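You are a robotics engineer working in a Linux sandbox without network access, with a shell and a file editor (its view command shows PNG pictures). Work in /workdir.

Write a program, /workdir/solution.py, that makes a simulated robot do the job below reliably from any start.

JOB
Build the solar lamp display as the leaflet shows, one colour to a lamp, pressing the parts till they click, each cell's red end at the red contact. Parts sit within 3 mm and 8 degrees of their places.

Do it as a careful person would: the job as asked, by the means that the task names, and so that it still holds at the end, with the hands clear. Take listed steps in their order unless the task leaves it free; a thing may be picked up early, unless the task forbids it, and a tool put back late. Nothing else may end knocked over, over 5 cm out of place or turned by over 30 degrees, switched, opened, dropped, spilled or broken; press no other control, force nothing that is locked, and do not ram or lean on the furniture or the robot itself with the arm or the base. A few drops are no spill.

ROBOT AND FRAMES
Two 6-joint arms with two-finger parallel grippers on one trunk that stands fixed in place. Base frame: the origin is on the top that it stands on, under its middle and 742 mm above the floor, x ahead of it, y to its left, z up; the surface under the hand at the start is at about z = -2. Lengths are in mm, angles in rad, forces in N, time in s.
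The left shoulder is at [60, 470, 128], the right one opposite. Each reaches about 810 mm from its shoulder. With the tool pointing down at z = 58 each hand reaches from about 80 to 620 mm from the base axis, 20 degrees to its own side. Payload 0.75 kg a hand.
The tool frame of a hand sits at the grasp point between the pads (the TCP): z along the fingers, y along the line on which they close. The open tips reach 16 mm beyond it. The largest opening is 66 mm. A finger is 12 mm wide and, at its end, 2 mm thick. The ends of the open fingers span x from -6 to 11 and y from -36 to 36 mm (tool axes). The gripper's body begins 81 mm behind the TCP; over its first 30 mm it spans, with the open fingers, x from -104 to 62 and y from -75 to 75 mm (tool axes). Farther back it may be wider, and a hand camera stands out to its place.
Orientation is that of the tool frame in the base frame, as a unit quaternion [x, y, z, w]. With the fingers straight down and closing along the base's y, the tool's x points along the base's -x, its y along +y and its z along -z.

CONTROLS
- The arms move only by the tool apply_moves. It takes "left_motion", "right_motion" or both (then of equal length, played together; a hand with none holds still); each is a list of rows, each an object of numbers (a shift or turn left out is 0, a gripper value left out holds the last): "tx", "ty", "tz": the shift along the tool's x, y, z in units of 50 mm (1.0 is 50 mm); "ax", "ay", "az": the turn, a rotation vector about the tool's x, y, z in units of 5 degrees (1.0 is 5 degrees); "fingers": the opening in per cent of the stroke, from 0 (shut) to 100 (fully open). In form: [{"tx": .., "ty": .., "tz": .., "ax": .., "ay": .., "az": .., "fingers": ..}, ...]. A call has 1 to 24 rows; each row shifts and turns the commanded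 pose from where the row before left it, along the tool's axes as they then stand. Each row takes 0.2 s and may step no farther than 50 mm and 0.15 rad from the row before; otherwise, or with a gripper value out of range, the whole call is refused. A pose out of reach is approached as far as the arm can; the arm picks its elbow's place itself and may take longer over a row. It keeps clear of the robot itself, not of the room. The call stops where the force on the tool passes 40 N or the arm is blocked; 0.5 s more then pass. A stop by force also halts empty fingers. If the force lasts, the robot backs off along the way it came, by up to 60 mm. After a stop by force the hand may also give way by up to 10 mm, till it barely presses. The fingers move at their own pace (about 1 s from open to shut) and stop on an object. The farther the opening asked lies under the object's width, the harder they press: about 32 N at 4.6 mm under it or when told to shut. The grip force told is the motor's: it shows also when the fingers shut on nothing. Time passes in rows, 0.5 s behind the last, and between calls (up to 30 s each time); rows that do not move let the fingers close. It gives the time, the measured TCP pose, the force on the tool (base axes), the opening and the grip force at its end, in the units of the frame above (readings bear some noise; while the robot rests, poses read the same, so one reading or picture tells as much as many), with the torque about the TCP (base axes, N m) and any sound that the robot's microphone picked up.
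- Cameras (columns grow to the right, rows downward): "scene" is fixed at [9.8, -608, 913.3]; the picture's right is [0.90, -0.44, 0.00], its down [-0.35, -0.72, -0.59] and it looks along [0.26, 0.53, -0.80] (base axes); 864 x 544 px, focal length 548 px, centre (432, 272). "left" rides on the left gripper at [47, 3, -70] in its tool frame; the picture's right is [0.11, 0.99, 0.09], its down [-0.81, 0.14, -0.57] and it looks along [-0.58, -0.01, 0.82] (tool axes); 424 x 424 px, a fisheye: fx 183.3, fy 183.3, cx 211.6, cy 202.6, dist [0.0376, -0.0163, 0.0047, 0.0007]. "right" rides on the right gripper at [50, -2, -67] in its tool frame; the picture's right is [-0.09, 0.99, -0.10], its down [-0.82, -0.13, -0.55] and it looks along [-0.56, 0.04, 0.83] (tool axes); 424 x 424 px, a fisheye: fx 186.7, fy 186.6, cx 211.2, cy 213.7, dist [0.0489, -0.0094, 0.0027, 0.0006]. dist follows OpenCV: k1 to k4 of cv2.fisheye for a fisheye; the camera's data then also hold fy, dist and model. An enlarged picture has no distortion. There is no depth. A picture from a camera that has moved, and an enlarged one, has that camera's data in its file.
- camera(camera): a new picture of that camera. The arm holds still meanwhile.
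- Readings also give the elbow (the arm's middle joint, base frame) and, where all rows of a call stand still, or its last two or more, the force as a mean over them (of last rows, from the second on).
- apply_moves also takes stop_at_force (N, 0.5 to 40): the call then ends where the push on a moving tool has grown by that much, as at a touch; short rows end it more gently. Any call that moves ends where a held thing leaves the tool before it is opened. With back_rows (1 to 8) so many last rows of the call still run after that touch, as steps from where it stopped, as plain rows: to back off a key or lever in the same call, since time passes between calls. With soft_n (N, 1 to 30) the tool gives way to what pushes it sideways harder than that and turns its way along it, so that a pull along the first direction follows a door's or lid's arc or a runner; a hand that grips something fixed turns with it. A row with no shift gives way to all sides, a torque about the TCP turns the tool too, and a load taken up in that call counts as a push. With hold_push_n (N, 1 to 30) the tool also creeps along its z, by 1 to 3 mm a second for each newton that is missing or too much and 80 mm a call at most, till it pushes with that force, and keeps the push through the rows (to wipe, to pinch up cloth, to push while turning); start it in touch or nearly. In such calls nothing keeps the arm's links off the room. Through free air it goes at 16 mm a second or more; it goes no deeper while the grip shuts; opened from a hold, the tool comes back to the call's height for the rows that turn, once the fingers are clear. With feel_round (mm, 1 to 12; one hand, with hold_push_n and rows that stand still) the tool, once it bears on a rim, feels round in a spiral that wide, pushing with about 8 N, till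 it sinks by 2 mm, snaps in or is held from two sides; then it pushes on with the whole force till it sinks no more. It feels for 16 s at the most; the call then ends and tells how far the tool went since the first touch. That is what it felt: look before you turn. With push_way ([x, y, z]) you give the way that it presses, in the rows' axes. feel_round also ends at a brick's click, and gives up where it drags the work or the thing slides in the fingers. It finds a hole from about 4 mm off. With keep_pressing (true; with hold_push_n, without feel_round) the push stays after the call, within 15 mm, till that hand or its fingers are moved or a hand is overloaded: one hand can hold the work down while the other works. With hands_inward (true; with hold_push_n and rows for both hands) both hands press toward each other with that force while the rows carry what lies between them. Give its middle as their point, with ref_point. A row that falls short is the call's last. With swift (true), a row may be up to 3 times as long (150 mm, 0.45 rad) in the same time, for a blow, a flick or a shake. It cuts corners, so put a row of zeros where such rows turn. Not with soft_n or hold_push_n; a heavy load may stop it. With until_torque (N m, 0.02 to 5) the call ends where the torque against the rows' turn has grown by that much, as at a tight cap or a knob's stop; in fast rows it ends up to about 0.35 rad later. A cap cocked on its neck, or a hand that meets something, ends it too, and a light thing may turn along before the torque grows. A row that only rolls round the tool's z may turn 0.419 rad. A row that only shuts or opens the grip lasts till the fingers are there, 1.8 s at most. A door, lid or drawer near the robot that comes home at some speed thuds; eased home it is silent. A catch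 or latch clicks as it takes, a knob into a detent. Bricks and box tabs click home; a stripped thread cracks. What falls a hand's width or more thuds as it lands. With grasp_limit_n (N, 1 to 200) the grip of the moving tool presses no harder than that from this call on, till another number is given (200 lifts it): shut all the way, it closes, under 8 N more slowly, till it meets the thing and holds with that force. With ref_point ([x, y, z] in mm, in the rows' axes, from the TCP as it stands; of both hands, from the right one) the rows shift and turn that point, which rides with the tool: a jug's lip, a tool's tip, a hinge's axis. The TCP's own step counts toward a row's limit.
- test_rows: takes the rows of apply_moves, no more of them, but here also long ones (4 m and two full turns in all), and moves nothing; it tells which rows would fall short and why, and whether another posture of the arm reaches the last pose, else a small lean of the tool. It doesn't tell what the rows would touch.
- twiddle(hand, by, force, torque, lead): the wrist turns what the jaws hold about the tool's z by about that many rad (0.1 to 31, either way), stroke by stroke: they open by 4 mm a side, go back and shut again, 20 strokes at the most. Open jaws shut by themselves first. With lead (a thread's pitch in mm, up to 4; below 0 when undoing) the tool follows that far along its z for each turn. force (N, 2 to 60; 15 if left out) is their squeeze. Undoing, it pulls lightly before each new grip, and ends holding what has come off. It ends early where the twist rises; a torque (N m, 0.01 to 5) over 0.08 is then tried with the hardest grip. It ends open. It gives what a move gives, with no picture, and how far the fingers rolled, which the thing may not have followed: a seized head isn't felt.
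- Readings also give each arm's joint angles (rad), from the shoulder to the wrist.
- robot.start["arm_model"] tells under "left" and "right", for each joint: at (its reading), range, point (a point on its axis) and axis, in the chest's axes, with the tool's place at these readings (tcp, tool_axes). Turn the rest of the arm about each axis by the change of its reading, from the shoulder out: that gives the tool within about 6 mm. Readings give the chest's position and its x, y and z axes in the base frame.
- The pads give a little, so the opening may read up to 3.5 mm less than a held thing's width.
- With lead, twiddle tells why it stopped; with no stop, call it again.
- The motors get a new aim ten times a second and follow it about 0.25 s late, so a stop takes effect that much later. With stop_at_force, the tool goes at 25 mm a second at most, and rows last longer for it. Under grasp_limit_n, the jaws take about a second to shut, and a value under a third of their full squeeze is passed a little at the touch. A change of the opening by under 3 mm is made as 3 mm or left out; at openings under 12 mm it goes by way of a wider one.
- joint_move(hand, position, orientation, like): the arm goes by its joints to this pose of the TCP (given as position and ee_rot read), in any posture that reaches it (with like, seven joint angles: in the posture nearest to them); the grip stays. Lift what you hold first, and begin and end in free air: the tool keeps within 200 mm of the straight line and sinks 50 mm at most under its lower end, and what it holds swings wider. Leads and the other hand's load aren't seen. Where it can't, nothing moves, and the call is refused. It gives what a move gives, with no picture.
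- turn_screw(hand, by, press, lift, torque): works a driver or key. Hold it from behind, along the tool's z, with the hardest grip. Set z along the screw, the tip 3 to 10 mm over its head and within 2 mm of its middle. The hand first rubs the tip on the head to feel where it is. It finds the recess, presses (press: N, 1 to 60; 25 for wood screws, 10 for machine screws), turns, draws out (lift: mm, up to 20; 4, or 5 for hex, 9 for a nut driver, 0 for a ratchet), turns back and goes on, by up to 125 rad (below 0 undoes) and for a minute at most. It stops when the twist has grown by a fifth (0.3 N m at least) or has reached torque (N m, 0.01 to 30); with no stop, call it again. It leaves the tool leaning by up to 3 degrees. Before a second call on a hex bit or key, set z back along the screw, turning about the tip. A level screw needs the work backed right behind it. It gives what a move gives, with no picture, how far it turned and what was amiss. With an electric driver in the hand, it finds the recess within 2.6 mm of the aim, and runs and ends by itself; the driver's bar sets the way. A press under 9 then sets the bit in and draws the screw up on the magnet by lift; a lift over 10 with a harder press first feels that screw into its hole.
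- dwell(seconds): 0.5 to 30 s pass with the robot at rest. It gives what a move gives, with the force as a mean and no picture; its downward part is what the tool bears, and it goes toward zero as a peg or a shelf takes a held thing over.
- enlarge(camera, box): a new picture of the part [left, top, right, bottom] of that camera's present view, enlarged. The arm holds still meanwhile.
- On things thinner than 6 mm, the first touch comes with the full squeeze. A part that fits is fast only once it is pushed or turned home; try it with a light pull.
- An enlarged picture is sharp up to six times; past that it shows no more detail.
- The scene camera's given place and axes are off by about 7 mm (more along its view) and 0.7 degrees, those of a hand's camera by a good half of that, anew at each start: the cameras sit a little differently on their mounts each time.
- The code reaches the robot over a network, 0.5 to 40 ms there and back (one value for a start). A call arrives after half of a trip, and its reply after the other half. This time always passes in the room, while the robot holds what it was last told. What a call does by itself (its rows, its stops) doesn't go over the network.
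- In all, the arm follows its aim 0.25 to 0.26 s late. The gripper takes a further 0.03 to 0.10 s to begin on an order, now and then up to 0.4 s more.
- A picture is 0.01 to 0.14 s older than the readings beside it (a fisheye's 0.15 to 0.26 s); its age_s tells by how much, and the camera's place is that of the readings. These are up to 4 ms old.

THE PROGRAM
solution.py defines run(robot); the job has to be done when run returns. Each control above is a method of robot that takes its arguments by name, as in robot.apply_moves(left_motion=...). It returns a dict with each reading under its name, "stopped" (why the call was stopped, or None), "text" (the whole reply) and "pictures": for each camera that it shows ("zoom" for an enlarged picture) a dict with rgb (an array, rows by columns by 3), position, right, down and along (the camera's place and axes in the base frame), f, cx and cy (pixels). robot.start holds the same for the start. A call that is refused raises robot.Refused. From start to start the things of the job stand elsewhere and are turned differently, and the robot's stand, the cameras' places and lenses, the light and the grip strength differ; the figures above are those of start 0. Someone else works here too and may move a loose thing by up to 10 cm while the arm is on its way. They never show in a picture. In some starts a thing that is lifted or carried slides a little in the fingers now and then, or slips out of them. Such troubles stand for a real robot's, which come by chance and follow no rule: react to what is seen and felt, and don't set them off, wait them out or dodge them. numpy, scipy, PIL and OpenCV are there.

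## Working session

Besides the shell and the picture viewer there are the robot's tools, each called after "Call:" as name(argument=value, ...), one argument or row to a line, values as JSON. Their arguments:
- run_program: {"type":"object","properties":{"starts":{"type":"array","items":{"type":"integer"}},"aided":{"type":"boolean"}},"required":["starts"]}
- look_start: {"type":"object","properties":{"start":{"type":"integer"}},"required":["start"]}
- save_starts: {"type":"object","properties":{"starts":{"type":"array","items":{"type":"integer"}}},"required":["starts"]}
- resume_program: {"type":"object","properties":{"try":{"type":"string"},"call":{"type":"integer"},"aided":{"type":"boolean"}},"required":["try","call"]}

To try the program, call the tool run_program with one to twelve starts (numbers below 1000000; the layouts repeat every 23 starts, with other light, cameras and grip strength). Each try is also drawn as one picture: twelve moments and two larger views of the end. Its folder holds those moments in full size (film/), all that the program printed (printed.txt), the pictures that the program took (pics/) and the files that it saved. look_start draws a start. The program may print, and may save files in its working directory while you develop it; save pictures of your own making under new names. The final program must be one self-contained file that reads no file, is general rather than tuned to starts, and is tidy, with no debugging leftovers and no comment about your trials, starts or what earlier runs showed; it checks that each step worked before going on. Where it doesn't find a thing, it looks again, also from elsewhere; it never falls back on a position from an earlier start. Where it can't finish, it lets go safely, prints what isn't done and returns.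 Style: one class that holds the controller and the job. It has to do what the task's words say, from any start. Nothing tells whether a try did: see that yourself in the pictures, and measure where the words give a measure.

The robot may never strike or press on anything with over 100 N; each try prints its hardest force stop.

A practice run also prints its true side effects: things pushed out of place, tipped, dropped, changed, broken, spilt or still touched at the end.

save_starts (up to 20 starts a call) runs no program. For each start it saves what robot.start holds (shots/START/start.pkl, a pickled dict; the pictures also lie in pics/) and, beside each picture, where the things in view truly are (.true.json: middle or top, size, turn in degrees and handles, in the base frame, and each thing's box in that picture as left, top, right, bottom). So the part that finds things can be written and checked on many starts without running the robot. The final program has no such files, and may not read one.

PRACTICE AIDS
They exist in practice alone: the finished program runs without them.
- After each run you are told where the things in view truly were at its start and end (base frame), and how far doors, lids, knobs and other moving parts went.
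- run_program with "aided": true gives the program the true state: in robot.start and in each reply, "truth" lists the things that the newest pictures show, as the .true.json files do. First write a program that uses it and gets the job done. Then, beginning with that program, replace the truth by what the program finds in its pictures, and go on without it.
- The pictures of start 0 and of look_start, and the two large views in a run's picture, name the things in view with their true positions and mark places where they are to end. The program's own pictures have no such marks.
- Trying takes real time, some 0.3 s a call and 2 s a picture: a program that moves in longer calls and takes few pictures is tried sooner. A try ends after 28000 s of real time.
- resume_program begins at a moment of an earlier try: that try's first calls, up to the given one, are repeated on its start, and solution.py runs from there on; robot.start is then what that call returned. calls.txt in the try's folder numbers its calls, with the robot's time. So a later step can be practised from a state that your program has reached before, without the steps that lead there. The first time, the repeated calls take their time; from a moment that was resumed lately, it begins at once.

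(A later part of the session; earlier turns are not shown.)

```bash
cd /workdir && cat src/70_handling.py
```

```text
    # ------------------------------------------------------------ choosing a grip

    def grips(self, part, hold):
        """The tool's poses in the part's frame for a hold, a row of 24 spins for each lean, and their costs."""
        poses = np.array([shift(hold.point * self.scale) @ hold.across @ turn((180 + lean) * DEG * Y)
                          @ shift(hold.reach * Z - TIP) for lean in hold.leans])
        odd = (np.abs(hold.leans) if part.kind == 'cell' else np.array(hold.leans)) - hold.lean
        costs = np.minimum((odd / 25) ** 2, 4 + np.abs(odd) / 25)[:, None] + np.zeros(24)
        if part.kind == 'sign':
            costs[:, np.arange(24) % 12 > 0] = np.inf
        return SPIN_STEPS @ poses[:, None], costs

    def rate_grips(self, arm, part, pose, grips, opening, rise):
        """What it costs to come down from this height to each grip, with the part at the pose."""
        sunk = max(self.table - carry(pose, corners_of(part.shape))[:, 2].min(), 0)
        tools = (shift(sunk * Z) @ pose @ grips).reshape(-1, 4, 4)
        roll = np.abs(tools[:, 2, 1])
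        mates = [other for other in self.parts if other.built and length((other.pose - pose)[:2, 3]) < 25]
        costs = np.where((roll < (0.3 if mates else 0.6)) & (tools[:, 2, 2] < 0.6), (4 * roll) ** 2, np.inf)
        beside_other_hand = any(other.station is not None and other is not arm for other in self.arms)
        for height, gap in [(1, opening), (rise, opening)] + [(1, 0)] * beside_other_hand:
            left = np.isfinite(costs)
            if left.any():
                costs[left] += self.rate(arm, shift(height * Z) @ tools[left], hand_balls(gap), [part] + mates)[1]
        return costs.reshape(grips.shape[:-2])

    def plan(self, part, start, spot, known, arms=None, holds=None):
        """The best arm and grip to take the part from a pose to a spot on the table or, with none, to its seat."""
        goal, rise = (self.stand.pose @ part.seat, part.depth + 25) if spot is None else (spot, LIFT)
        holds = [hold for hold in holds or part.holds if hold.final or spot is not None]
        best = Record(cost=np.inf, taker=None)
        for hold, margin, arm in itertools.product(holds, (16, 8), arms or self.arms):
            width = hold.width * self.scale
            extra = hold.cost + 1.5 * (margin < 16) + 3 * max(width + 5 - WIDEST, 0)
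            if extra >= best.cost or margin < 16 and width > 40:
                continue
            (grips, costs), opening = self.grips(part, hold), min(width + margin, WIDEST)
            hover = max(LIFT, top_of(part.shape, start) - carry(start, hold.point * self.scale)[2] + 20)

            def rated(pose, height):
                key = (id(hold), margin, arm.name, pose.tobytes())
                if key not in known:
                    known[key] = self.rate_grips(arm, part, pose, grips, opening, height)
                return known[key]

            costs = extra + costs + rated(start, hover)
            if costs.min() < best.cost:
                costs += np.min([np.roll(rated(goal, rise), spin, 1) for spin in range(0, 24, 24 // part.folds)], 0)
            if costs.min() < best.cost:
                best = Record(cost=costs.min(), arm=arm, grip=grips.reshape(-1, 4, 4)[costs.argmin()],
                              width=width, opening=opening, hover=hover, run_up=hold.run_up, spot=spot, taker=None)
        return best

    def free_spots(self, part, tilts):
        """Poses in which the part could be put down at these tilts, on the clearest patches of the table."""
        places = np.array(list(itertools.product(range(120, 561, 20), range(-440, 441, 20), [self.table])))
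        room = np.min([distance_to(hull, places + 10 * Z) for hull in self.obstacles(None, [part])[1:]], 0)
        room -= length(corners_of(part.shape) - middle_of(part.shape)).max()
        worth = np.where(room >= min(15, room.max()), np.minimum(room, 70) - 0.15 * length(places - (250, 0, 0)), -np.inf)
        spots = []
        for _ in range(5):
            if np.isfinite(worth.max()):
                place = places[worth.argmax()]
                worth[length(places - place) < 150] = -np.inf
                spots += [resting(part, tilt, angle * DEG, place) for tilt in tilts
                          for angle in range(0, 360, 30 if tilt % 180 or part.folds < 24 else 360)]
        return spots

    def offer(self, part, pose, known, giver):
        """The plan by which one hand takes the sign so as to pass it on to the other."""
        taker = self.arms[giver is self.arms[0]]
        first = self.plan(part, pose, pose, known, [giver], OFFERS)
        second = self.plan(part, self.stand.pose @ part.seat, None, known, [taker])
        first.cost, first.taker = DETOUR + first.cost / 4 + min(second.cost, 4 * DETOUR), taker
        return first

    def choose(self, part, pose):
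        """The plan for a part at this pose: straight to its seat, or first to the other hand or to a better spot."""
        known = {}
        best = self.plan(part, pose, None, known)
        if part.kind == 'sign':
            best = cheapest(best, *(self.offer(part, pose, known, giver) for giver in self.arms))
        for spot in self.free_spots(part, part.rests) if best.cost > DETOUR else ():
            first = self.plan(part, pose, spot, known)
            first.cost += DETOUR
            if first.cost < best.cost:
                first.cost += min(self.plan(part, spot, None, known).cost, 50)
                best = cheapest(best, first)
        return best

    # ------------------------------------------------------------ taking and carrying a part

    def close_up(self, arm, part, pose, margin):
        points = carry(pose, corners_of(part.shape))
        return self.picture(arm, points + margin * unit(points - points.mean(0)))

    def lose(self, part, pose, trouble):
        part.pose, part.last = None, carry(pose, middle_of(part.shape))
        raise RuntimeError('the %s %s' % (part.name, trouble))

    def lift(self, arm, height):
        """Raises the hand straight up, as far towards this height as the arm reaches."""
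        poses = np.array([shift(share * height * Z) @ self.tool(arm) for share in (1, 0.8, 0.6, 0.4)])
        return self.slide(arm, poses[np.argmax(np.isfinite(strain(postures_for(arm.shoulder, poses))))], 8)

    def leave(self, arm):
        """Draws the open fingers back and raises them."""
        self.slide(arm, self.tool(arm) @ shift(-12 * Z), 6)
        self.lift(arm, LIFT - 10)

    def check_hold(self, arm):
        """Makes sure that the fingers still have their load between them."""
        part, width = arm.load, arm.plan.width
        if not max(width - 5, 1) < self.gap(arm) < width + 3:
            pose, arm.load = self.tool(arm) @ inverse(arm.grip), None
            self.grip(arm, arm.plan.opening)
            self.leave(arm)
            self.lose(part, pose, 'is not in the fingers')

    def identify(self, part, view, spread):
        """Fits the part near its pose, a tube also end for end. Gives None if the view shows something else."""
        found = self.match(part, [view], part.pose, spread)
        if part.kind == 'tube':
            flip = turn_about(part.shape.solids[0].corners.mean(0), np.pi * X)
            flipped = self.match(part, [view], found.pose @ flip, spread)
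            LOG('  flipped', round(flipped.merit, 2), round(found.merit, 2))  #D
            found = flipped if flipped.merit > found.merit + 0.08 else found
        KEEP('pick', view=view, part=part.name, pose=found.pose)  #D
        LOG('  see', round(found.score, 2), round(found.merit, 2), found.pivot, (found.pose - part.pose)[:3, 3], turn_of(found.pose @ inverse(part.pose)) / DEG)  #D
        for other in self.parts:
            if other.kind == part.kind != 'cell' and other is not part and not other.built:
                fellow = self.match(other, [view], found.pose, spread, 200, [part])
                if fellow.merit > found.merit - 0.1: LOG('  WRONG?', other.name, round(fellow.merit, 2), round(found.merit, 2))  #D
                if fellow.merit > max(found.merit + 0.15, 0.45):
                    other.pose = fellow.pose
                    return None
        return found if found.score > 0.33 and found.merit > 0.19 else None

    def pick(self, part, plan):
        """Looks at the part twice on the way down to it, takes it and lifts it."""
        arm, views, expected, back = plan.arm, [], part.pose, shift(-plan.run_up * Z)
        self.grip(arm, plan.opening)
        self.travel(arm, postures_for(arm.shoulder, shift(plan.hover * Z) @ part.pose @ plan.grip @ back))
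        for spread in (leeway(2 * DEG, 3), leeway(1 * DEG, 1.5)):
            views.insert(0, self.close_up(arm, part, part.pose, 15))
            found = self.identify(part, views[0], spread)
            if found is None:
                self.lift(arm, LIFT * (len(views) - 1))
                self.lose(part, part.pose, 'is not where it was')
            part.pose = self.match(part, views, found.pose, leeway(1 * DEG, 1.5), 50).pose
            goal = part.pose @ plan.grip
            if length((goal - expected @ plan.grip) @ (0, 0, -50, 1)) > 14:
                self.lift(arm, LIFT * (len(views) - 1))
                raise RuntimeError('the %s lies a little differently' % part.name)
            if len(views) == 1:
                clear = 0 if plan.run_up else min(top_of(part.shape, part.pose) - carry(goal, TIP)[2] + 6, LIFT)
                self.settle(arm, shift(clear * Z) @ goal @ back, TIP, 0.5 + (plan.opening - plan.width) / 20)
        self.slide(arm, goal, 6)
        LOG('  down', carry(self.tool(arm), TIP) - carry(goal, TIP))  #D
        if 1.8 < length(carry(self.tool(arm), TIP) - carry(goal, TIP)) < 5:
            self.rebase(arm, postures_for(arm.shoulder, goal), 0.7)
            self.slide(arm, shift(3 * Z) @ goal)
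            self.slide(arm, goal)
        if length(carry(self.tool(arm), TIP) - carry(goal, TIP)) > 4:
            self.leave(arm)
            raise RuntimeError('the fingers did not get round the %s' % part.name)
        self.grip(arm, 0)
        grip = inverse(part.pose) @ self.tool(arm)
        arm.grip = grip @ shift((inverse(grip) @ plan.grip)[1, 3] * Y)
        arm.load, arm.plan, part.pose, part.snapped = part, plan, None, False
        LOG('  gap', self.gap(arm), round(plan.width, 1), self.reading[arm.name + '_grasp_force'], carry(self.tool(arm), TIP) - carry(goal, TIP))  #D
        self.check_hold(arm)
        for giver in self.arms:
            if giver is not arm and giver.load:
                self.grip(giver, giver.plan.opening)
                giver.load = None
                self.slide(giver, self.tool(giver) @ shift(-50 * Z))
        if not self.lift(arm, max(LIFT, part.depth + 15)):
            raise RuntimeError('the %s did not come up' % part.name)
        self.check_hold(arm)

    def bring(self, arm, goal, rise, aside=False):
        """Carries the load to this height over the goal. Gives the spin with which it is to arrive.

        With aside, a load that would hide the goal from the camera stops short of it.
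        """
        part = arm.load
        spins = SPIN_STEPS[::24 // part.folds]
        costs = self.rate_grips(arm, part, goal, spins @ arm.grip, arm.plan.opening, rise)
        costs += 0.1 * length(postures_for(arm.shoulder, goal @ spins @ arm.grip) - self.posture(arm))
        if not np.isfinite(costs.min()):
            raise RuntimeError('the %s cannot get there in this grip' % part.name)
        tool = shift(rise * Z) @ goal @ spins[costs.argmin()] @ arm.grip
        steep = unit((tool @ arm.mount)[:3, 3] - carry(tool, TIP))[2]
        step = aside * np.clip(110 * (steep - 0.62), 0, 45) * unit(-tool[:3, 0] * (1, 1, 0))
        postures, rates = self.rate(arm, np.array([shift(share * step) @ tool for share in (1, 0.5, 0)]),
                                    self.balls(arm, 10))
        self.travel(arm, postures[np.argmin(np.minimum(rates, (9, 9, 3)) + (0, 1, 2))])
        return spins[costs.argmin()]

    def view_load(self, arm):
        """Measures how the part lies in the hand."""
        self.rest()
        self.check_hold(arm)
        part, tool = arm.load, self.tool(arm)
        held = tool @ inverse(arm.grip)
        view = self.close_up(arm, part, held, 10)
        fits = [fit(part.shape, [view], held, leeway(np.array([1.5, 3 * wide, 1.5]) * DEG,
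                                                     (2 * wide, 0.6, 2 * wide), tool), (), 600 * wide)
                for wide in (1, 3)]
        found = respun(part, view, fits[int(fits[1].score > fits[0].score + 0.06)])
        KEEP('held', view=view, part=part.name, pose=found.pose)  #D
        LOG('  held', round(found.score, 2), (found.pivot - carry(held, middle_of(part.shape))) @ tool[:3, :3], turn_of(found.pose @ inverse(held)) @ tool[:3, :3] / DEG)  #D
        if found.score < 0.3:
            raise RuntimeError('the %s is not seen well in the hand' % part.name)
        arm.grip = inverse(found.pose) @ tool
        if length(turn_of(found.pose @ inverse(held))) > 6 * DEG:
            raise RuntimeError('the %s has slid in the fingers' % part.name)

    def release(self, arm):
        """Takes the push off the arm and opens the fingers."""
        posture = self.posture(arm)
        self.drive(arm, [posture - arm.offsets + lead(posture, 0)])
        self.grip(arm, arm.plan.opening)
        arm.load.pose, arm.load = self.tool(arm) @ inverse(arm.grip), None

    def put_down(self, arm, spot=None):
        """Sets the load on the table, at the given spot or at the one that suits its grip best."""
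        if spot is None:
            spins = SPIN_STEPS[::24 // arm.load.folds] @ arm.grip
            for tilts, drop in ((arm.load.rests, 0), (arm.load.tilts, 0), (arm.load.tilts, 8), (arm.load.tilts, 25)):
                spots = shift(drop * Z) @ self.free_spots(arm.load, tilts)
                costs = [self.rate_grips(arm, arm.load, each, spins, arm.plan.opening, 30).min() for each in spots]
                spot = spots[np.argmin(costs)]
                if np.isfinite(min(costs)):
                    break
        spot = spot @ self.bring(arm, spot, 30)
        with contextlib.suppress(RuntimeError):
            self.view_load(arm)
        if arm.load:
            self.settle(arm, shift(10 * Z) @ spot @ arm.grip, TIP, 3)
            self.slide(arm, shift(-3 * Z) @ spot @ arm.grip, 3)
            self.release(arm)
            self.leave(arm)

    def pass_on(self, giver):
        """Holds the load out, low over the table if there is room, and lets the other hand take it."""
        part, taker, best = giver.load, giver.plan.taker, (np.inf, None)

        def takeover(pose):
            direct = self.plan(part, pose, None, {}, [taker])
            return direct if direct.cost < 3 * DETOUR else cheapest(direct, self.offer(part, pose, {}, taker))

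        try:
            for height, spot in itertools.product((15, 140, 290), self.free_spots(part, (0,))):
                pose = shift(height * Z) @ spot
                (giver.station,), (cost,) = self.rate(giver, (pose @ giver.grip)[None], self.balls(giver, 14), [part])
                cost += height / 100 + self.rate(giver, (pose @ giver.grip @ shift(-50 * Z))[None], hand_balls(40))[1][0]
                if cost < best[0]:
                    plan = takeover(pose)
                    cost += plan.cost + 2 * DETOUR * bool(plan.taker)
                    best = min(best, (cost, giver.station), key=lambda each: each[0])
            if best[1] is None:
                raise RuntimeError('there is no room to hand the %s over' % part.name)
            self.travel(giver, best[1])
            self.view_load(giver)
            giver.station, part.pose = self.posture(giver), self.tool(giver) @ inverse(giver.grip)
            plan = takeover(part.pose)
            LOG('  pass', round(best[0], 1), round(plan.cost, 1), part.pose[:3, 3], round(heading(part.pose[:, 0]) / DEG), plan.cost < np.inf and round(np.arctan2(plan.grip[2, 0], -plan.grip[2, 2]) / DEG))  #D
            if not np.isfinite(plan.cost):
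                raise RuntimeError('the %s hand cannot take the %s over' % (taker.name, part.name))
            self.pick(part, plan)
            taker.station = self.posture(taker)
            self.park(giver)
        finally:
            giver.station = taker.station = part.pose = None

    # ------------------------------------------------------------ seating a part

    def display(self, colours=COLOURS):
        """The shape of the stand with what is built of these lamps."""
        return union(self.stand.shape, *(moved(part.shape, part.seat) for part in self.parts
                                         if part.built and part.colour in colours))

    def follow_stand(self, arm):
        """Finds the stand again from high above, in case it has been moved."""
        earlier = []
        for _ in range(3):
            self.face(carry(self.stand.pose, STAND_TOP * Z), 430, 25 * DEG, [arm], earlier)
            view, pose = self.picture(arm), self.stand.pose
            for spread in (leeway(np.array([0.3, 0.3, 10]) * DEG, (45, 45, 2)), leeway(0.5 * DEG, 4)):
                found = fit(self.display(), [view], pose, spread, guesses=12000)
                pose = found.pose
            LOG('  follow stand', round(found.score, 2), (pose - self.stand.pose)[:3, 3])  #D
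            if found.score > 0.4:
                self.stand.pose = level(pose, self.table)
                for part in self.parts:
                    part.pose = self.stand.pose @ part.seat if part.built else part.pose
                return

    def view_seat(self, arm):
        """Gives the seat of the load as this hand sees it: first by the whole stand, then by the seat itself."""
        part = arm.load
        screens = moved_solids(part.shape, self.tool(arm) @ inverse(arm.grip))
        mouth = carry(part.seat, middle_of(part.shape)) * (1, 1, 0) + (part.seat[2, 3] + part.depth) * Z
        view = self.picture(arm)
        whole = fit(self.display(), [view], self.stand.pose, leeway(0.7 * DEG, 2.5), screens, 1500)
        KEEP('whole', view=view, part=part.name, pose=whole.pose)  #D
        view = self.picture(arm, carry(whole.pose, mouth + 38 * np.vstack([spokes(8), 0.3 * Z, -Z])))
        lamp = self.display([part.colour])
        near = length(lamp.points - mouth) < 50
        lamp.points, lamp.vectors, lamp.crease = lamp.points[near], lamp.vectors[near], lamp.crease[near]
        close = fit(lamp, [view], whole.pose, leeway(0.2 * DEG, 1.2), screens)
        KEEP('local', view=view, part=part.name, pose=close.pose, shape=lamp, held=self.tool(arm) @ inverse(arm.grip))  #D
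        LOG('  seat', round(whole.score, 2), round(close.score, 2), close.count, carry(whole.pose, mouth) - carry(self.stand.pose, mouth), turn_of(whole.pose @ inverse(self.stand.pose)) / DEG, carry(close.pose, mouth) - carry(whole.pose, mouth))  #D
        if whole.score < 0.35 or close.score < 0.25:
            self.follow_stand(arm)
            raise RuntimeError('the seat of the %s was not seen' % part.name)
        return close.pose @ part.seat

    def press(self, arm, goal, most, slack):
        """Takes the tool down to the goal, pressing harder and harder where it sticks, up to a force.

        It ends at a click, or with the tool no more than the slack above the goal. Tells whether it ended so.
        """
        for force in range(0, most + 1, 6):
            bend = bending(link_frames(arm.shoulder, self.posture(arm)), carry(self.tool(arm), TIP), -force * Z)
            free = self.slide(arm, goal, 4, bend=bend)
            height = (carry(self.tool(arm), TIP) - carry(goal, TIP))[2]
            LOG('  press', force, self.snap, self.reading[arm.name + '_force'], carry(self.tool(arm), TIP) - carry(goal, TIP))  #D
            if self.snap or height < slack:
                return True
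            if not free or self.reading[arm.name + '_force'][2] > 30:
                break
        return False

    def push_home(self, arm, part, seat):
        """Presses a part that sits loose in its seat with the fingertips: across a cell, inside the rim of a lens."""
        LOG('  push home')  #D
        crown = np.r_[carry(seat, middle_of(part.shape))[:2], seat[2, 3] + part.crown * self.scale]
        clear = top_of(part.shape, seat) + 8
        self.lift(arm, max(clear + 8 - carry(self.tool(arm), TIP)[2], 0))
        self.grip(arm, 32 * self.scale * (part.kind == 'lens'))
        tools = self.tool(arm) @ SPIN_STEPS[[0, 6, -6] if part.kind == 'cell' else [0]]
        corners = [TIP - 5 * np.clip(5 * tool[2, 0], -1, 1) * X for tool in tools]
        touches = np.array([shift(crown - carry(tool, corner)) @ tool for tool, corner in zip(tools, corners)])
        mates = [other for other in self.parts if other.colour == part.colour]
        postures, costs = self.rate(arm, touches, hand_balls(self.gap(arm)), mates)
        costs[length(postures - self.posture(arm)) > 2.2] = np.inf
        best = np.argmin(costs + 4 * (np.arange(len(costs)) == 0))
        LOG('  push', costs)  #D
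        self.settle(arm, shift((clear - crown[2]) * Z) @ touches[best], corners[best], 1.2)
        self.press(arm, touches[best], 36, -7)

    def insert(self, arm):
        """Lines the load up over its seat, lowers it, presses it till it clicks and lets go."""
        part = arm.load
        spin = self.bring(arm, self.stand.pose @ part.seat, part.depth + 22, True)
        tolerance = 0.6 if part.kind == 'sign' else 1.1
        nose = middle_of(part.shape) * (part.kind == 'cell')

        def tool_at(height):
            return shift(height * Z) @ seat @ spin @ arm.grip

        def offset():
            return carry(self.tool(arm) @ inverse(arm.grip), nose) - carry(seat, nose)

        for _ in range(2):
            self.view_load(arm)
            seat = self.view_seat(arm)
            aside = length(offset()[:2])
            if aside > tolerance or offset()[2] > part.depth + 12:
                self.settle(arm, tool_at(part.depth + 8), carry(inverse(arm.grip), nose), tolerance)
            if aside > 12 and part.kind != 'cell':
                break
        LOG('  hover', offset() - part.depth * Z)  #D
        self.snap = False
        entered = part.kind == 'head' or self.press(arm, tool_at(part.depth - 7), 6, 3.5)
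        if entered and not self.snap:
            self.press(arm, tool_at(0), 12 if part.kind in ('cell', 'sign') else 48, -2.5)
        if not self.snap and offset()[2] > (6 if part.kind == 'cell' else 3):
            self.lift(arm, part.depth + 15 - offset()[2])
            raise RuntimeError('the %s did not go into its seat' % part.name)
        if not self.snap and part.kind == 'cell':
            self.lift(arm, 1.5)
        self.release(arm)
        if not self.snap and part.kind != 'sign':
            self.push_home(arm, part, seat)
        part.snapped = self.snap or part.kind == 'sign'
        self.leave(arm)
        self.grip(arm, arm.plan.opening)
        self.inspect(arm, part, seat)

    def inspect(self, arm, part, seat):
        """Looks whether the part is at its seat. It is built if it has clicked and is seen to be home."""
        view = self.close_up(arm, part, seat, 15)
        fits = [self.match(part, [view], shift(rise * Z) @ seat, leeway(2 * DEG, (1.5, 1.5, 1.5 + rise)))
                for rise in (0, part.depth / 3)]
        found = respun(part, view, fits[int(fits[1].score > fits[0].score + 0.1)], self.scenery([part]))
        miss = found.pivot - carry(seat, middle_of(part.shape))
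        KEEP('after', view=view, part=part.name, pose=found.pose)  #D
        LOG('  after', round(found.score, 2), miss, turn_of(found.pose @ inverse(seat)) / DEG)  #D
        if found.score < 0.35:
            self.lose(part, seat, 'is not seen at its seat')
        part.built = (part.snapped and length(miss) < (3.5 if part.kind == 'sign' else 8)
                      and length(turn_of(found.pose @ inverse(seat))) < 8 * DEG)
        part.pose = self.stand.pose @ part.seat if part.built else found.pose

    # ------------------------------------------------------------ the job

    def relocate(self, part):
        """Looks for a part that is missing: at its seat if it was last there, near its last place, then all over."""
        seat, earlier = self.stand.pose @ part.seat, []
        middle = carry(seat, middle_of(part.shape))
        while part.pose is None and part.last is not None and length(part.last - middle) < 90 and len(earlier) < 2:
            arm = self.face(middle, 200, 45 * DEG, self.arms, earlier)
            with contextlib.suppress(RuntimeError):
                self.inspect(arm, part, seat)
        if part.last is not None and self.rack and length(part.last - self.rack.pose[:3, 3]) < 150:
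            self.find_rack()
        self.find([part], part.last)
        if part.pose is None:
            raise LookupError('the %s was not found' % part.name)

    def fetch(self, part):
        """Takes the part up; of the cells, the one that is easiest to take."""
        alike = [other for other in self.parts if other is part
                 or other.kind == part.kind == 'cell' and not other.built and other.pose is not None]
        plan, other = min(((self.choose(part, other.pose), other) for other in alike), key=lambda each: each[0].cost)
        part.pose, other.pose = other.pose, part.pose
        LOG(part.name, 'cost', round(plan.cost, 1), *((plan.arm.name, 'lean', round(np.arctan2(plan.grip[2, 0], -plan.grip[2, 2]) / DEG), 'open', round(plan.opening), 'RELAY %s' % plan.spot[:3, 3] if plan.spot is not None else '') if plan.cost < np.inf else ()))  #D
        if not np.isfinite(plan.cost):
            self.lose(part, part.pose, 'cannot be taken as it seems to lie')
        self.pick(part, plan)

    def build(self, part):
        """Works on the part till it is home. After each mishap it goes on from what it then finds."""
        mishaps = 0
        for arm in self.arms:
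            arm.failures = []
        for _ in range(40):
            arm = next((arm for arm in self.arms if arm.load), None)
            try:
                if arm and mishaps:
                    self.ask('dwell', seconds=1.5)
                    self.check_hold(arm)
                if arm and arm.plan.taker and mishaps < 7:
                    self.pass_on(arm)
                elif arm and (arm.plan.spot is not None or mishaps >= 7):
                    self.put_down(arm, None if mishaps else arm.plan.spot)
                elif arm:
                    self.insert(arm)
                elif part.pose is None:
                    self.relocate(part)
                else:
                    mishaps = 0
                    self.fetch(part)
            except RuntimeError as trouble:
                print('Trying again: %s.' % trouble)
                LOG('TROUBLE', trouble)  #D
                mishaps += 1
                for each in self.arms:
                    each.failures += [] if each.parked else [self.posture(each)]
            if part.built:
                TRUE(self, part); STATE(self, part.name)  #D
                return
        raise LookupError('the %s could not be seated' % part.name)

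    def withdraw(self):
        """Puts down what the hands still hold and takes them clear of the display."""
        for arm in self.arms:
            for _ in range(3):
                with contextlib.suppress(RuntimeError, self.robot.Refused):
                    if arm.load:
                        self.put_down(arm)
                    self.park(arm)

    def work(self):
        try:
            if not self.surveyed:
                self.calibrate()
                self.read_leaflet()
                self.find_rack()
                self.list_parts()
                self.find(self.parts)
                self.surveyed = True
                STATE(self, 'surveyed')  #D
            for part in self.parts:
                if not part.built:
                    self.build(part)
        except (RuntimeError, LookupError, self.robot.Refused) as trouble:
            print('Stopping: %s.' % trouble)
            LOG('STOPPING', traceback.format_exc())  #D
        self.withdraw()
        missing = [part.name for part in self.parts if not part.built] if self.parts else ['the whole display']
        print('Not done: %s.' % ', '.join(missing) if missing else 'The display is built.')
```

```bash
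cd /workdir && cat src/66_search.py src/64_survey.py
```

```text
    # ------------------------------------------------------------ finding the parts

    def list_parts(self):
        """The parts in the leaflet's order, each with its seat on the stand."""
        for kind, colour in [*itertools.product(STEPS, COLOURS), ('sign', None)]:
            part = Record(kind=kind, colour=colour, name=('%s %s' % (colour, kind)) if colour else 'price sign',
                          shape=moved(part_shape(kind, colour), np.eye(4), self.scale),
                          pose=None, last=None, snapped=False, built=False, **fitting_of(kind, colour))
            along = HOLES[self.order.index(colour)] if colour else SLOT
            part.seat = shift(self.scale * (along * X + part.level * Z))
            if kind == 'cell':
                part.seat = part.seat @ turn(90 * DEG * Y) @ shift(-14 * self.scale * Z)
            part.depth *= self.scale
            self.parts.append(part)

    def support(self, point):
        """The height of what a thing at this place lies on."""
        heights = [self.table]
        for thing in filter(None, (self.stand, self.rack)):
            corners = thing.shape.solids[thing is self.stand].corners
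            if (np.abs(carry(inverse(thing.pose), point)) < corners.max(0))[:2].all():
                heights.append(self.table + corners[:, 2].max())
        return max(heights)

    def unexplained(self, view, hues):
        """The pixels of these hues that no known thing accounts for. A thorough search includes the stand's top."""
        solids = self.scenery([self.rack, self.stand]) + (robot_solids() if hues[0] in ('black', 'white') else [])
        body, top = (covered(view, [solid]) for solid in moved_solids(self.stand.shape, self.stand.pose))
        beside = ~grown(body | top, 5)
        masks = [colours_of(view)[hue] & (beside | top & (self.thorough and hue != 'green')) for hue in hues]
        return np.any(masks, 0) & view.usable & ~grown(covered(view, solids), 5)

    def match(self, part, views, pose, spread, guesses=600, ignored=()):
        """Fits the part near the pose. The fit's merit tells how well both edges and colours agree."""
        screens = self.scenery([part, *ignored])
        found = fit(part.shape, views, pose, spread, screens, guesses)
        found.part, found.pose = part, right_way_round(part.kind, views[0], found.pose, self.scale)
        found.merit = found.score * likeness(views[0], part.shape, found.pose, screens) * min(found.count / 60, 1)
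        return found

    def recognise(self, part, view, pixels, hues):
        """Tries the part, in each attitude that it may have, on a patch of these hues. Gives the best fit."""
        coloured = Record(solids=[solid for solid in part.shape.solids if solid.colour in hues])
        low, high, fits = corners_of(coloured).min(0), corners_of(coloured).max(0), []

        def attempt(pose, spread, odds, guesses):
            found = self.match(part, [view], pose, spread, guesses)
            outline = grown(covered(view, moved_solids(part.shape, found.pose)), 3)
            found.merit *= odds * np.sqrt(lookup(outline, pixels).mean())
            found.odds = odds
            fits.append(found)

        def attempt_headings(tilt, height):
            middle, angle, extent = lie_of(on_level(view, pixels, height))
            ways, turns, unseen = SPINS.get(part.kind, (0,)), (1, 1, 7), 4
            if tilt % 180:
                ways = range(0, 360, 30 if self.thorough or part.kind == 'sign' else 180)
                turns, unseen = (1, 4, 8), max((high[2] - low[2] - extent) / 2, 4)
            for way in angle + np.array(ways) * DEG:
                pose = resting(part, tilt, way, 0 * Z)
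                pose = shift(middle - carry(pose, (low + high) / 2)) @ pose
                if part.kind == 'sign':
                    drawn = np.vstack([pixels[:1], np.argwhere(covered(view, moved_solids(coloured, pose)))[:, ::-1]])
                    pose = shift(np.subtract(*on_level(view, [pixels.mean(0), drawn.mean(0)], height))) @ pose
                attempt(pose, leeway(np.array(turns) * DEG, (unseen, 4, 2.5), turn(way * Z)), part.tilts[tilt], 200)
                if fits[-1].score < 0.15 and not tilt % 180 and part.kind != 'sign':
                    break

        for tilt in part.tilts:
            rise = carry(resting(part, tilt, 0, 0 * Z), (low + high) / 2)[2]
            places = np.vstack([on_level(view, pixels[::len(pixels) // 7], self.table + above + rise)
                                for above in (RACK_TOP, STAND_TOP * self.thorough)])
            for floor in {self.support(place) for place in places}:
                attempt_headings(tilt, floor + rise)
        best = max(fits, key=lambda each: each.merit)
        attempt(best.pose, leeway(np.array([1, 1, 5]) * DEG, (9, 9, 1.5)), best.odds, 1500)
        return max(best, fits[-1], key=lambda each: each.merit)

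    def decide(self, rivals):
        """Takes note of the best of the rival fits. While in doubt, it looks again from other sides."""
        earlier = []
        for looks in (1, 2, 3):
            rivals = sorted(rivals, key=lambda each: -each.merit)[:4]
            best, second = rivals[0], sum(each.merit for each in rivals[1:2])
            LOG('  rivals', [(r.part.name, round(r.merit, 2)) for r in rivals[:3]], best.pivot)  #D
            if best.merit < 0.25 * looks:
                return
            strong = best.merit > 0.3 * looks + 0.15
            if strong and best.merit > second + 0.2 or looks == 3 and (strong or best.part.pose is None):
                best.part.pose = best.pose
                return
            if looks < 3:
                arm = self.face(best.pivot, 270, 50 * DEG, self.arms, earlier)
                view = self.picture(arm, best.pivot + 70 * spokes(8))
                for each in rivals:
                    again = self.match(each.part, [view], each.pose, leeway(2 * DEG, 3.5))
                    each.merit += again.merit
                    each.pose = again.pose if again.merit > 0.4 else each.pose
                KEEP('second', view=view, part=best.part.name, pose=best.pose)  #D

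    def search(self, point, distance, lean, earlier):
        """Looks over the table round the point, and closely at each patch that may be a part."""
        arm = self.face(point, distance, lean, self.arms, earlier)
        wide, leads = self.picture(arm, point + 0.5 * distance * spokes(12)), []
        KEEP('tile', view=wide)  #D
        for hues in HUES:
            for pixels in patches(self.unexplained(wide, hues) & table_top(wide), 70)[:6]:
                place = on_level(wide, pixels.mean(0), self.table + 18)
                if length(place - point) < 280:
                    leads.append((len(pixels), hues, place, self.picture(arm, place + 75 * spokes(8))))
        for _, hues, place, view in sorted(leads, key=lambda each: -each[0]):
            centre, loose = project(view, place), [part for part in self.parts if not part.built]
            near = [pixels for pixels in patches(self.unexplained(view, hues), 300) if length(pixels - centre).min() < 50]
            cells = [part for part in loose if part.kind == 'cell' and part.pose is None]
            rivals = [part for part in [part for part in loose if part.kind != 'cell'] + cells[:1]
                      if any(solid.colour in hues and solid.colour != 'red' for solid in part.shape.solids)]
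            KEEP('seed', view=view, hues=hues, place=place)  #D
            if near and any(part.pose is None for part in rivals):
                pixels = min(near, key=lambda each: length(each.mean(0) - centre))
                self.decide([self.recognise(part, view, pixels, hues) for part in rivals])

    def find(self, parts, near=None):
        """Searches for the parts whose place isn't known, first near the given point, then all over."""
        tiles = [np.array([x, y, 0.0]) for row, y in enumerate(range(520, -521, -260))
                 for x in (190, 500)[::(-1) ** row]]
        looks = [(tile, *how) for way, *how in ((1, 450, 10), (-1, 400, 35), (1, 350, 25)) for tile in tiles[::way]]
        if near is not None:
            looks = [(near * (1, 1, 0), 340, lean) for lean in (10, 35)] + looks
        earlier = []
        for point, distance, lean in looks:
            if all(part.pose is not None for part in parts):
                break
            self.thorough = self.surveyed or len(earlier) >= len(tiles)
            try:
                self.search(point, distance, lean * DEG, earlier)
            except RuntimeError as trouble:
                print('While searching: %s.' % trouble)
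    # ------------------------------------------------------------ getting to know the table

    def spot_stand(self, arm):
        """Looks for the stand's green top; its dark holes tell which way round it is. Gives a view and the fit."""
        point, earlier = np.array([320.0, 0, STAND_TOP]), []
        shape = moved(stand_shape(), np.eye(4), self.scale)
        holes = self.scale * (np.outer(HOLES, X) + STAND_TOP * Z)
        for _ in range(5):
            self.face(point, 400, 10 * DEG, [arm], earlier)
            view = self.picture(arm)
            for pixels in patches(colours_of(view)['green'] & view.usable, 500)[:1]:
                point, angle, _ = lie_of(on_level(view, pixels, self.table + holes[0, 2]))
                fits = [fit(shape, [view], level(shift(point), self.table) @ turn(way * Z),
                            leeway(2 * DEG, (12, 12, 25)), guesses=4000) for way in (angle, angle + np.pi)]
                light = [np.median(lookup(shades_of(view)[2], project(view, carry(f.pose, holes)))) for f in fits]
                found = fits[np.argmin(light)]
                LOG('stand', round(found.score, 2), found.pose[:3, 3], round(heading(found.pose[:, 0]) / DEG, 1), np.array(light))  #D
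                if found.score > 0.5 and np.ptp(light) > 0.25:
                    return view, found
        raise RuntimeError('the stand was not found')

    def calibrate(self):
        """Each hand looks at the stand from many sides. That tells the arms' errors and the sizes."""
        sightings = []
        for arm in self.arms[::-1]:
            earlier = []
            while len(earlier) < 4:
                self.face(np.array([320.0, 0, STAND_TOP]), 400, 10 * DEG, [arm], earlier)
                if self.mount_camera(arm):
                    break
            view, found = self.spot_stand(arm)
            for along, distance, lean in ((0, 0, 0), (0, 280, 35), (-70, 200, 10), (60, 220, 40), (-40, 220, 40),
                                          (70, 200, 15), (0, 300, 25), (0, 200, 45)):
                if distance:
                    self.face(carry(self.stand.pose, (along, 0, STAND_TOP)), distance, lean * DEG, [arm], earlier)
                    view = self.picture(arm)
                    found = fit(self.stand.shape, [view], self.stand.pose, leeway(1.5 * DEG, 8), guesses=3000)
                KEEP('cal', name=arm.name, view=view, q=self.read_posture(arm), mount=arm.mount, f=found, s=self.scale, lag=arm.aim - self.read_posture(arm))  #D
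                if found.score > 0.5:
                    sightings.append(Record(arm=arm, posture=self.read_posture(arm), camera=view.pose,
                                            found=found, scale=self.scale))
                    self.adjust(sightings)

    def adjust(self, sightings):
        """Finds the joint offsets, the scale and the stand's pose that explain the sightings best."""
        owners = [int(sighting.arm is self.arms[1]) for sighting in sightings]
        postures = np.array([sighting.posture for sighting in sightings])
        guess = level(sightings[-1].found.pose, self.table)
        weights = []
        for sighting, wrist in zip(sightings, link_frames(0 * Z, postures)[4][:, :3, 3]):
            shake = leeway(0.15 * DEG, 0.4)
            shake[3:, :3] = np.cross(shake[:3, :3], sighting.found.pivot - sighting.arm.shoulder - wrist).T
            doubt = np.linalg.inv(sighting.found.information) + shake @ shake.T
            weights.append(np.linalg.inv(np.linalg.cholesky(doubt)))

        def decoded(values):
            stand = guess @ shift(values[12:15] * (50, 50, 10)) @ turn(0.1 * values[15] * Z)
            return values[:12].reshape(2, 6) * (1.5, 1.5, 1.5, 2, 2, 3) * DEG, stand, 1 + 0.06 * values[16]

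        def misses(values):
            offsets, stand, scale = decoded(values)
            result = [values]
            for sighting, weight, tool in zip(sightings, weights, link_frames(0 * Z, postures + offsets[owners])[5]):
                expected = inverse(shift(sighting.arm.shoulder) @ tool @ sighting.arm.mount) @ stand
                expected[:3, 3] *= sighting.scale / scale
                error, pivot = sighting.camera @ expected @ inverse(sighting.found.pose), sighting.found.pivot
                result.append(weight @ np.r_[turn_of(error), carry(error, pivot) - pivot])
            return np.concatenate(result)

        result = least_squares(misses, np.zeros(17), method='lm')
        (self.arms[0].offsets, self.arms[1].offsets), pose, self.scale = decoded(result.x)
        self.stand = Record(shape=moved(stand_shape(), np.eye(4), self.scale), pose=pose)
        self.table = pose[2, 3]
        if len(sightings) % 8 == 0: LOG('adjust', len(sightings), pose[:3, 3], round(heading(pose[:, 0]) / DEG, 1), round(360 * self.scale, 1), round(result.cost), self.arms[0].offsets / DEG, self.arms[1].offsets / DEG)  #D

    def read_leaflet(self):
        """Finds the leaflet and reads from its plan which colour goes into which hole."""
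        shape, pose, earlier = leaflet_shape(), shift([570, 0, self.table]), []
        spread = leeway(np.array([0.3, 1, 4]) * DEG, (45, 45, 10))
        for _ in range(5):
            arm = self.face(carry(pose @ SHEET, (0, 90, 0)), 470, 30 * DEG, self.arms, earlier, towards=X)
            view = self.picture(arm, carry(pose @ SHEET, 140 * Y + spokes(12) * (300, 220, 0)))
            found = fit(shape, [view], pose, spread, guesses=12000)
            found = fit(shape, [view], found.pose, leeway(1 * DEG, 12), guesses=6000)
            LOG('leaflet', round(found.score, 2), found.pose[:3, 3], turn_of(found.pose) / DEG)  #D
            KEEP('leaf', view=view, pose=found.pose)  #D
            if found.score < 0.45:
                continue
            pose = found.pose
            eye = view.pose[:3, 3]
            size = (eye[2] - self.table) / (eye[2] - pose[2, 3])
            self.leaflet = Record(shape=moved(shape, np.eye(4), size),
                                  pose=shift((size - 1) * (pose[:3, 3] - eye)) @ pose, size=size)
            lids = carry(pose @ SHEET, PLAN_MIDDLE + PLAN_SCALE * (np.outer(HOLES, X)[:, None] + 22.5 * spokes(4)))
            view = self.picture(arm, carry(pose @ SHEET, PLAN_MIDDLE + 100 * spokes(8)))
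            red, green, blue = (np.median(lookup(channel, project(view, lids)), 1) + 1 for channel in cv2.split(view.rgb))
            KEEP('plan', view=view, pose=found.pose)  #D
            LOG('plan', red, green, blue)  #D
            order = np.where(red > 1.8 * blue, 'orange', np.where(green > 0.6 * green.max(), 'white', 'black'))
            if sorted(order) == sorted(COLOURS):
                self.order = list(order)
                return
        raise RuntimeError('the leaflet could not be read')

    def find_rack(self):
        """Finds the wooden rack that some of the parts lie on."""
        shape, earlier = moved(rack_shape(), np.eye(4), self.scale), []
        for y in (330, 330, 330, -330):
            arm = self.face(np.array([340.0, y, 0]), 440, 10 * DEG, self.arms, earlier)
            view = self.picture(arm)
            for pixels in patches(grown(self.unexplained(view, ('wood',)) & table_top(view), 2), 1000)[:1]:
                middle = np.percentile(on_level(view, pixels, self.table + 15), (3, 97), axis=0).mean(0)
                view = self.picture(arm, middle + 180 * spokes(12))
                fits = [fit(shape, [view], level(shift(middle), self.table) @ turn(angle * DEG * Z),
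                            leeway(np.array([0.3, 0.3, 8]) * DEG, (14, 14, 1.5)), self.scenery(), 1500)
                        for angle in range(0, 360, 30)]
                found = max(fits, key=lambda each: each.score)
                LOG('rack', np.array([f.score for f in fits]), middle, found.pose[:3, 3], turn_of(found.pose) / DEG)  #D
                KEEP('rack', view=view, pose=found.pose)  #D
                if found.score > 0.45:
                    self.rack = Record(shape=shape, pose=level(found.pose, self.table))
                    return
```

```bash
cd /workdir && cat src/60_motion.py src/62_looking.py
```

```text
# ---------------------------------------------------------------- the controller and the job

class LampBuilder:
    def __init__(self, robot):
        self.robot = robot
        self.reading = robot.start
        self.arms = [self.new_arm('left', 1), self.new_arm('right', -1)]
        self.scale = 1.0
        self.table = -5.0
        self.stand = self.rack = self.leaflet = None
        self.parts = []
        self.order = None
        self.surveyed = self.thorough = self.still = self.snap = False

    def new_arm(self, name, side):
        arm = Record(name=name, side=side, shoulder=SHOULDER * (1, side, 1), offsets=np.zeros(6),
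                     greys=[3.9, 3.9], load=None, grip=None, plan=None, station=None, parked=False, failures=[])
        arm.aim = self.posture(arm) + lead(self.posture(arm), 0)
        arm.camera = view_of(self.reading['pictures'][name])
        arm.mount = inverse(self.tool(arm)) @ arm.camera.pose
        return arm

    # ------------------------------------------------------------ readings

    def ask(self, control, **arguments):
        reply = getattr(self.robot, control)(**arguments)
        self.still = control != 'apply_moves'
        self.snap |= any(sound in str(reply.get('heard')) for sound in ('snap', 'click'))
        self.reading = {**self.reading, **reply}
        return reply

    def read_posture(self, arm):
        pose = shift(self.reading[arm.name + '_position'])
        pose[:3, :3] = Rotation.from_quat(self.reading[arm.name + '_ee_rot']).as_matrix()
        return postures_for(arm.shoulder, pose)

    def posture(self, arm):
        return self.read_posture(arm) + arm.offsets

    def tool(self, arm):
        return link_frames(arm.shoulder, self.posture(arm))[5]

    def gap(self, arm):
        return self.reading[arm.name + '_finger_gap']

    # ------------------------------------------------------------ obstacles

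    def obstacles(self, arm, ignored=()):
        hulls = [hull_of([(-900, -1500, -100), (1500, 1500, self.table)]),
                 hull_of([(740, -1500, 0), (1500, 1500, 1500)]),
                 hull_of([(-60, -60, 0), (60, 60, 110)], rounded=True),
                 hull_of([(-35, -35, 0), (35, 35, 900)], turn(-16 * DEG * Y), True)]
        for each in self.arms:
            foot = shift(each.shoulder * (1, 1, 0))
            hulls += [hull_of([(-210, -110, -20), (105, 110, 2)], foot), hull_of([(-200, -70, 0), (0, 70, 80)], foot),
                      hull_of([(-72, -72, 0), (72, 72, 85)], foot, True),
                      hull_of([(-55, -55, 0), (55, 55, 160 if each is arm else 500)], foot, True)]
            if each is not arm and each.station is not None:
                hulls += arm_hulls(each.shoulder, each.station, self.gap(each))
        if not self.surveyed:
            hulls.append(hull_of([(-100, -800, 0), (900, 800, 125)]))
        if self.leaflet is None:
            hulls.append(hull_of([(540, -330, 0), (900, 330, 270)]))
        else:
            hulls.append(hull_of(self.leaflet.size * np.array([(-219, 0, -200), (219, 312, 3)]),
                                 self.leaflet.pose @ SHEET))
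        for thing in filter(None, (self.stand, self.rack)):
            hulls += [hull_of(solid.corners, thing.pose) for solid in thing.shape.solids]
        for part in self.parts:
            if part.pose is not None and not any(part is other for other in ignored):
                hulls.append(hull_of(corners_of(part.shape), part.pose, part.kind != 'sign'))
        return hulls

    def scenery(self, ignored=()):
        """The solids of all things whose place is known."""
        things = [thing for thing in (self.stand, self.rack, self.leaflet, *self.parts)
                  if thing and thing.pose is not None and not any(thing is other for other in ignored)]
        return [solid for thing in things for solid in moved_solids(thing.shape, thing.pose)]

    def room(self, arm, postures, balls, hulls):
        """The arm's clearance of these obstacles, or its command's clearance of the robot, whichever is less."""
        commands = postures - arm.offsets + lead(postures, 0)
        return np.minimum(room_for(arm.shoulder, postures, balls, hulls),
                          2 * room_for(arm.shoulder, commands, balls[:len(hand_balls(0))], barred_hulls()))

    def rate(self, arm, poses, balls, ignored=()):
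        """The postures for these tool poses, and a cost that is infinite where the arm can't go."""
        postures = postures_for(arm.shoulder, poses)
        costs = strain(postures)
        possible = np.isfinite(costs)
        if possible.any():
            room = self.room(arm, postures[possible], balls, self.obstacles(arm, ignored))
            costs[possible] += np.where(room > 0.2, 6 * np.maximum(1 - room, 0) ** 2, np.inf)
        for failure in arm.failures:
            costs += np.exp(-6 * length(postures - failure) ** 2)
        return postures, costs

    # ------------------------------------------------------------ moving

    def drive(self, arm, aims, **options):
        """Takes the command through these joint angles. Tells whether it got to the end."""
        aims = paced(arm.shoulder, np.vstack([arm.aim, aims]), 45, keep=True)
        for first in range(0, len(aims), 24):
            batch = aims[first:first + 24]
            poses = link_frames(arm.shoulder, np.vstack([arm.aim, batch]))[5]
            steps = [inverse(before) @ after for before, after in zip(poses, poses[1:])]
            rows = [dict(zip(('tx', 'ty', 'tz', 'ax', 'ay', 'az'),
                             np.r_[step[:3, 3] / 50, turn_of(step) / (5 * DEG)].tolist())) for step in steps]
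            reply = self.ask('apply_moves', **{arm.name + '_motion': rows}, **options)
            if reply['stopped'] or 'out of reach' in reply['text']:
                LOG('STOPPED', arm.name, reply['stopped'])  #D
                arm.aim = self.read_posture(arm) + lead(self.posture(arm), 0) * (not reply['stopped'])
                return False
            arm.aim = batch[-1]
        KEEP('drive', name=arm.name, aim=arm.aim, q=self.read_posture(arm), n=len(aims), r={k: v for k, v in reply.items() if k.startswith(arm.name)})  #D
        return True

    def glide(self, arm, postures, bend=0, **options):
        """Takes the arm on from the first posture, with the lead that its soft joints need."""
        ways = np.clip((postures - postures[np.maximum(np.arange(len(postures)) - 4, 0)]) / 0.003, -1, 1)
        return self.drive(arm, (postures - arm.offsets + lead(postures, ways))[1:] + bend, **options)

    def slide(self, arm, pose, stride=12, **options):
        """Takes the tool straight to the pose. Tells whether it got there."""
        start = self.tool(arm)
        way, twist = pose[:3, 3] - start[:3, 3], turn_of(inverse(start) @ pose)
        shares = np.linspace(0, 1, int(max(length(way), 200 * length(twist)) / stride) + 3)
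        poses = np.array([shift(share * way) @ start @ turn(share * twist) for share in shares])
        return self.glide(arm, postures_for(arm.shoulder, poses), **options)

    def rebase(self, arm, goal, share):
        """At rest in free air, puts a share of what the arm misses of its goal down to the command."""
        arm.aim = arm.aim + share * (self.posture(arm) - goal)

    def settle(self, arm, pose, point, tolerance):
        """Brings the tool down to the pose, always by the same short way, till this point of it is true."""
        if length(carry(self.tool(arm), point) - carry(pose, point)) > 10:
            self.slide(arm, shift(4 * Z) @ pose)
        goal, above = postures_for(arm.shoulder, np.array([pose, shift(4 * Z) @ pose]))
        back = np.copysign(np.maximum(np.abs(above - goal), 0.006), above - goal)
        for share in (1, 0.8) + 6 * (0.6,):
            if not self.glide(arm, np.array([self.posture(arm)] + [goal + back * k for k in (1, 1, 0.6, 0.2, 0)])):
                raise RuntimeError('the %s hand met something' % arm.name)
            self.rebase(arm, goal, share)
            KEEP('settle', k=share, miss=carry(self.tool(arm), point) - carry(pose, point))  #D
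            if length((carry(self.tool(arm), point) - carry(pose, point)) * (1, 1, 0.5)) < tolerance:
                break

    def route(self, arm, goal):
        """The postures of a short way to the goal with ample room, lifting the hand and swerving where needed."""
        start, hulls, balls = self.posture(arm), self.obstacles(arm), self.balls(arm)

        def way_by(first, last):
            corners = np.array([start, first, last, goal])
            room = self.room(arm, paced(arm.shoulder, corners, 14), balls, hulls)
            ramp = 0.3 * np.arange(len(room))
            lack = (np.minimum(room[0] + ramp, room[-1] + ramp[::-1]).clip(None, 2.5) - room).clip(0)
            free = room.min() >= min(0.2, room[0] - 0.1)
            risk = 100 * lack.max() + 10 * (lack ** 3).sum() + 1000 * (not free)
            return Record(corners=corners, free=free, risk=risk, cost=len(room) + risk, room=room)

        best, random = Record(cost=np.inf), np.random.default_rng(len(arm.failures))
        rises = sorted(itertools.product((0, 60, 150, 280, 450), repeat=2), key=sum)
        for (first, last), span in itertools.product(rises, (555, 450)):
            best = cheapest(best, way_by(raised(start, first, span), raised(goal, last, span)))
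            if best.risk < 2:
                break
        for swerves in random.normal(size=(150, 2, 6)) * random.choice((0, 0.06, 0.2), (150, 2, 1)):
            if best.risk > 60:
                best = cheapest(best, way_by(*np.clip(best.corners[1:3] + swerves, LOWEST + 0.1, HIGHEST - 0.1)))
        if best.risk > 100: LOG('  TIGHT', round(best.risk), best.room[0].round(1), best.room.min().round(1), best.room[-1].round(1))  #D
        if not best.free:
            raise RuntimeError('no free way for the %s arm' % arm.name)
        padded = np.vstack([start, start, start, paced(arm.shoulder, best.corners, 38), goal, goal])
        return (padded[:-2] + padded[1:-1] + padded[2:]) / 3

    def balls(self, arm, wish=15):
        """The hand and its load as they travel, when all of it needs the same room."""
        balls = hand_balls(self.gap(arm))
        if arm.load:
            points = np.vstack([corners_of(arm.load.shape), arm.load.shape.points])
            points = carry(inverse(arm.grip), points[np.unique(points // 14, axis=0, return_index=True)[1]])
            balls = np.vstack([balls, np.c_[points, np.zeros((len(points), 2))]])
        balls[:, 4] = wish
        return balls

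    def travel(self, arm, goal):
        for other in self.arms:
            if other is not arm and not other.load:
                self.park(other)
        arm.parked = False
        if not self.glide(arm, self.route(arm, goal)):
            raise RuntimeError('the %s arm was stopped on its way' % arm.name)
        self.rebase(arm, goal, 0.5)

    def park(self, arm):
        if not arm.parked:
            arm.parked = self.glide(arm, self.route(arm, np.array([arm.side * 0.75, -0.3, 1.65, 0, 1.75, 0])))

    def grip(self, arm, gap):
        self.ask('apply_moves', **{arm.name + '_motion': [{'fingers': float(min(100 * gap / WIDEST, 100))}]})

    # ------------------------------------------------------------ looking

    def rest(self):
        """Pictures are a little older than the readings, so the arm has to stand still for a moment."""
        if not self.still:
            self.ask('dwell', seconds=0.5)

    def picture(self, arm, points=None):
        """A view from the hand's camera, enlarged to show these points if there are any."""
        self.rest()
        tool = self.tool(arm)
        arm.camera.pose = tool @ arm.mount
        if points is None:
            view = view_of(self.ask('camera', camera=arm.name)['pictures'][arm.name])
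            view.usable &= length(np.indices(view.usable.shape).T - view.centre) < 1.1 * view.focal[0]
        else:
            view = view_of(self.ask('enlarge', camera=arm.name, box=box_for(arm.camera, points))['pictures']['zoom'])
        view.pose = arm.camera.pose
        fingers = np.zeros(view.usable.shape, np.uint8)
        for sections in carry(tool, finger_sections(self.gap(arm), np.linspace(16.2, -60, 14))):
            for pair in zip(sections, sections[1:]):
                paint(fingers, project(view, np.vstack(pair)), 1)
        view.grey, view.fingers = arm.greys[points is None], view.usable & ~grown(fingers == 0, 6)
        view.usable &= ~grown(fingers, 3 + view.focal[0] / 150)
        return view

    def face(self, point, distance, lean, arms, earlier, towards=0 * X):
        """Brings a camera to this distance from the point, by about that lean from straight above.

        It prefers to look towards the given side, and a posture unlike the earlier ones, to which it is added.
        Gives the arm.
        """
        gaze = inverse(shift([50, 0, -68]) @ turn(-12 * DEG * Y))
        grid = np.array(list(itertools.product(np.arange(12) * 30 * DEG, lean + np.array([-15, 0, 15, 30]) * DEG,
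                                               (0.85, 1, 1.3), np.arange(12) * 30 * DEG)))
        poses = np.tile(np.eye(4), (len(grid), 1, 1))
        poses[:, :3, :3] = Rotation.from_euler('ZYZ', grid[:, [0, 1, 3]] + (0, np.pi, 0)).as_matrix()
        poses[:, :3, 3] = point - poses[:, :3, 2] * distance * grid[:, [2]]
        choices = []
        for arm in arms:
            postures, costs = self.rate(arm, poses @ gaze, self.balls(arm, 45))
            costs += (3 * (grid[:, 1] - lean)) ** 2 + (3 * (grid[:, 2] - 1)) ** 2 + 0.3 * arm.parked
            costs += 0.08 * length(postures - self.posture(arm)) - 3 * poses[:, :3, 2] @ towards
            for posture in earlier:
                costs += 1.5 * np.exp(-length((postures - posture) * (2, 2, 1, 1, 1, 0.5)) ** 2)
            choices.append((costs.min(), arm, postures[costs.argmin()]))
        cost, arm, posture = min(choices, key=lambda choice: choice[0])
        if not np.isfinite(cost):
            raise RuntimeError('no camera gets there')
        earlier.append(posture)
        self.travel(arm, posture)
        return arm

    def mount_camera(self, arm):
        """Corrects the camera's place on the hand, and its colour cast, by the fingers in its pictures."""
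        self.rest()
        tool, outline = self.tool(arm), finger_outline(self.gap(arm))
        tips = carry(tool, outline.points[outline.points[:, 2] > -15])
        view = self.picture(arm, tips)
        view.usable[:] = True
        found = fit(outline, [view], tool, leeway(0.4 * DEG, 5), guesses=4000)
        LOG('mount', arm.name, round(found.score, 2), (inverse(found.pose) @ tool)[:3, 3], turn_of(inverse(found.pose) @ tool) / DEG)  #D
        if found.score < 0.6:
            return False
        arm.mount = inverse(found.pose) @ view.pose
        views = [self.picture(arm, tips), self.picture(arm)]
        arm.greys = [np.log(np.median(view.rgb[view.fingers], 0) + 6) for view in views]
        return True
```

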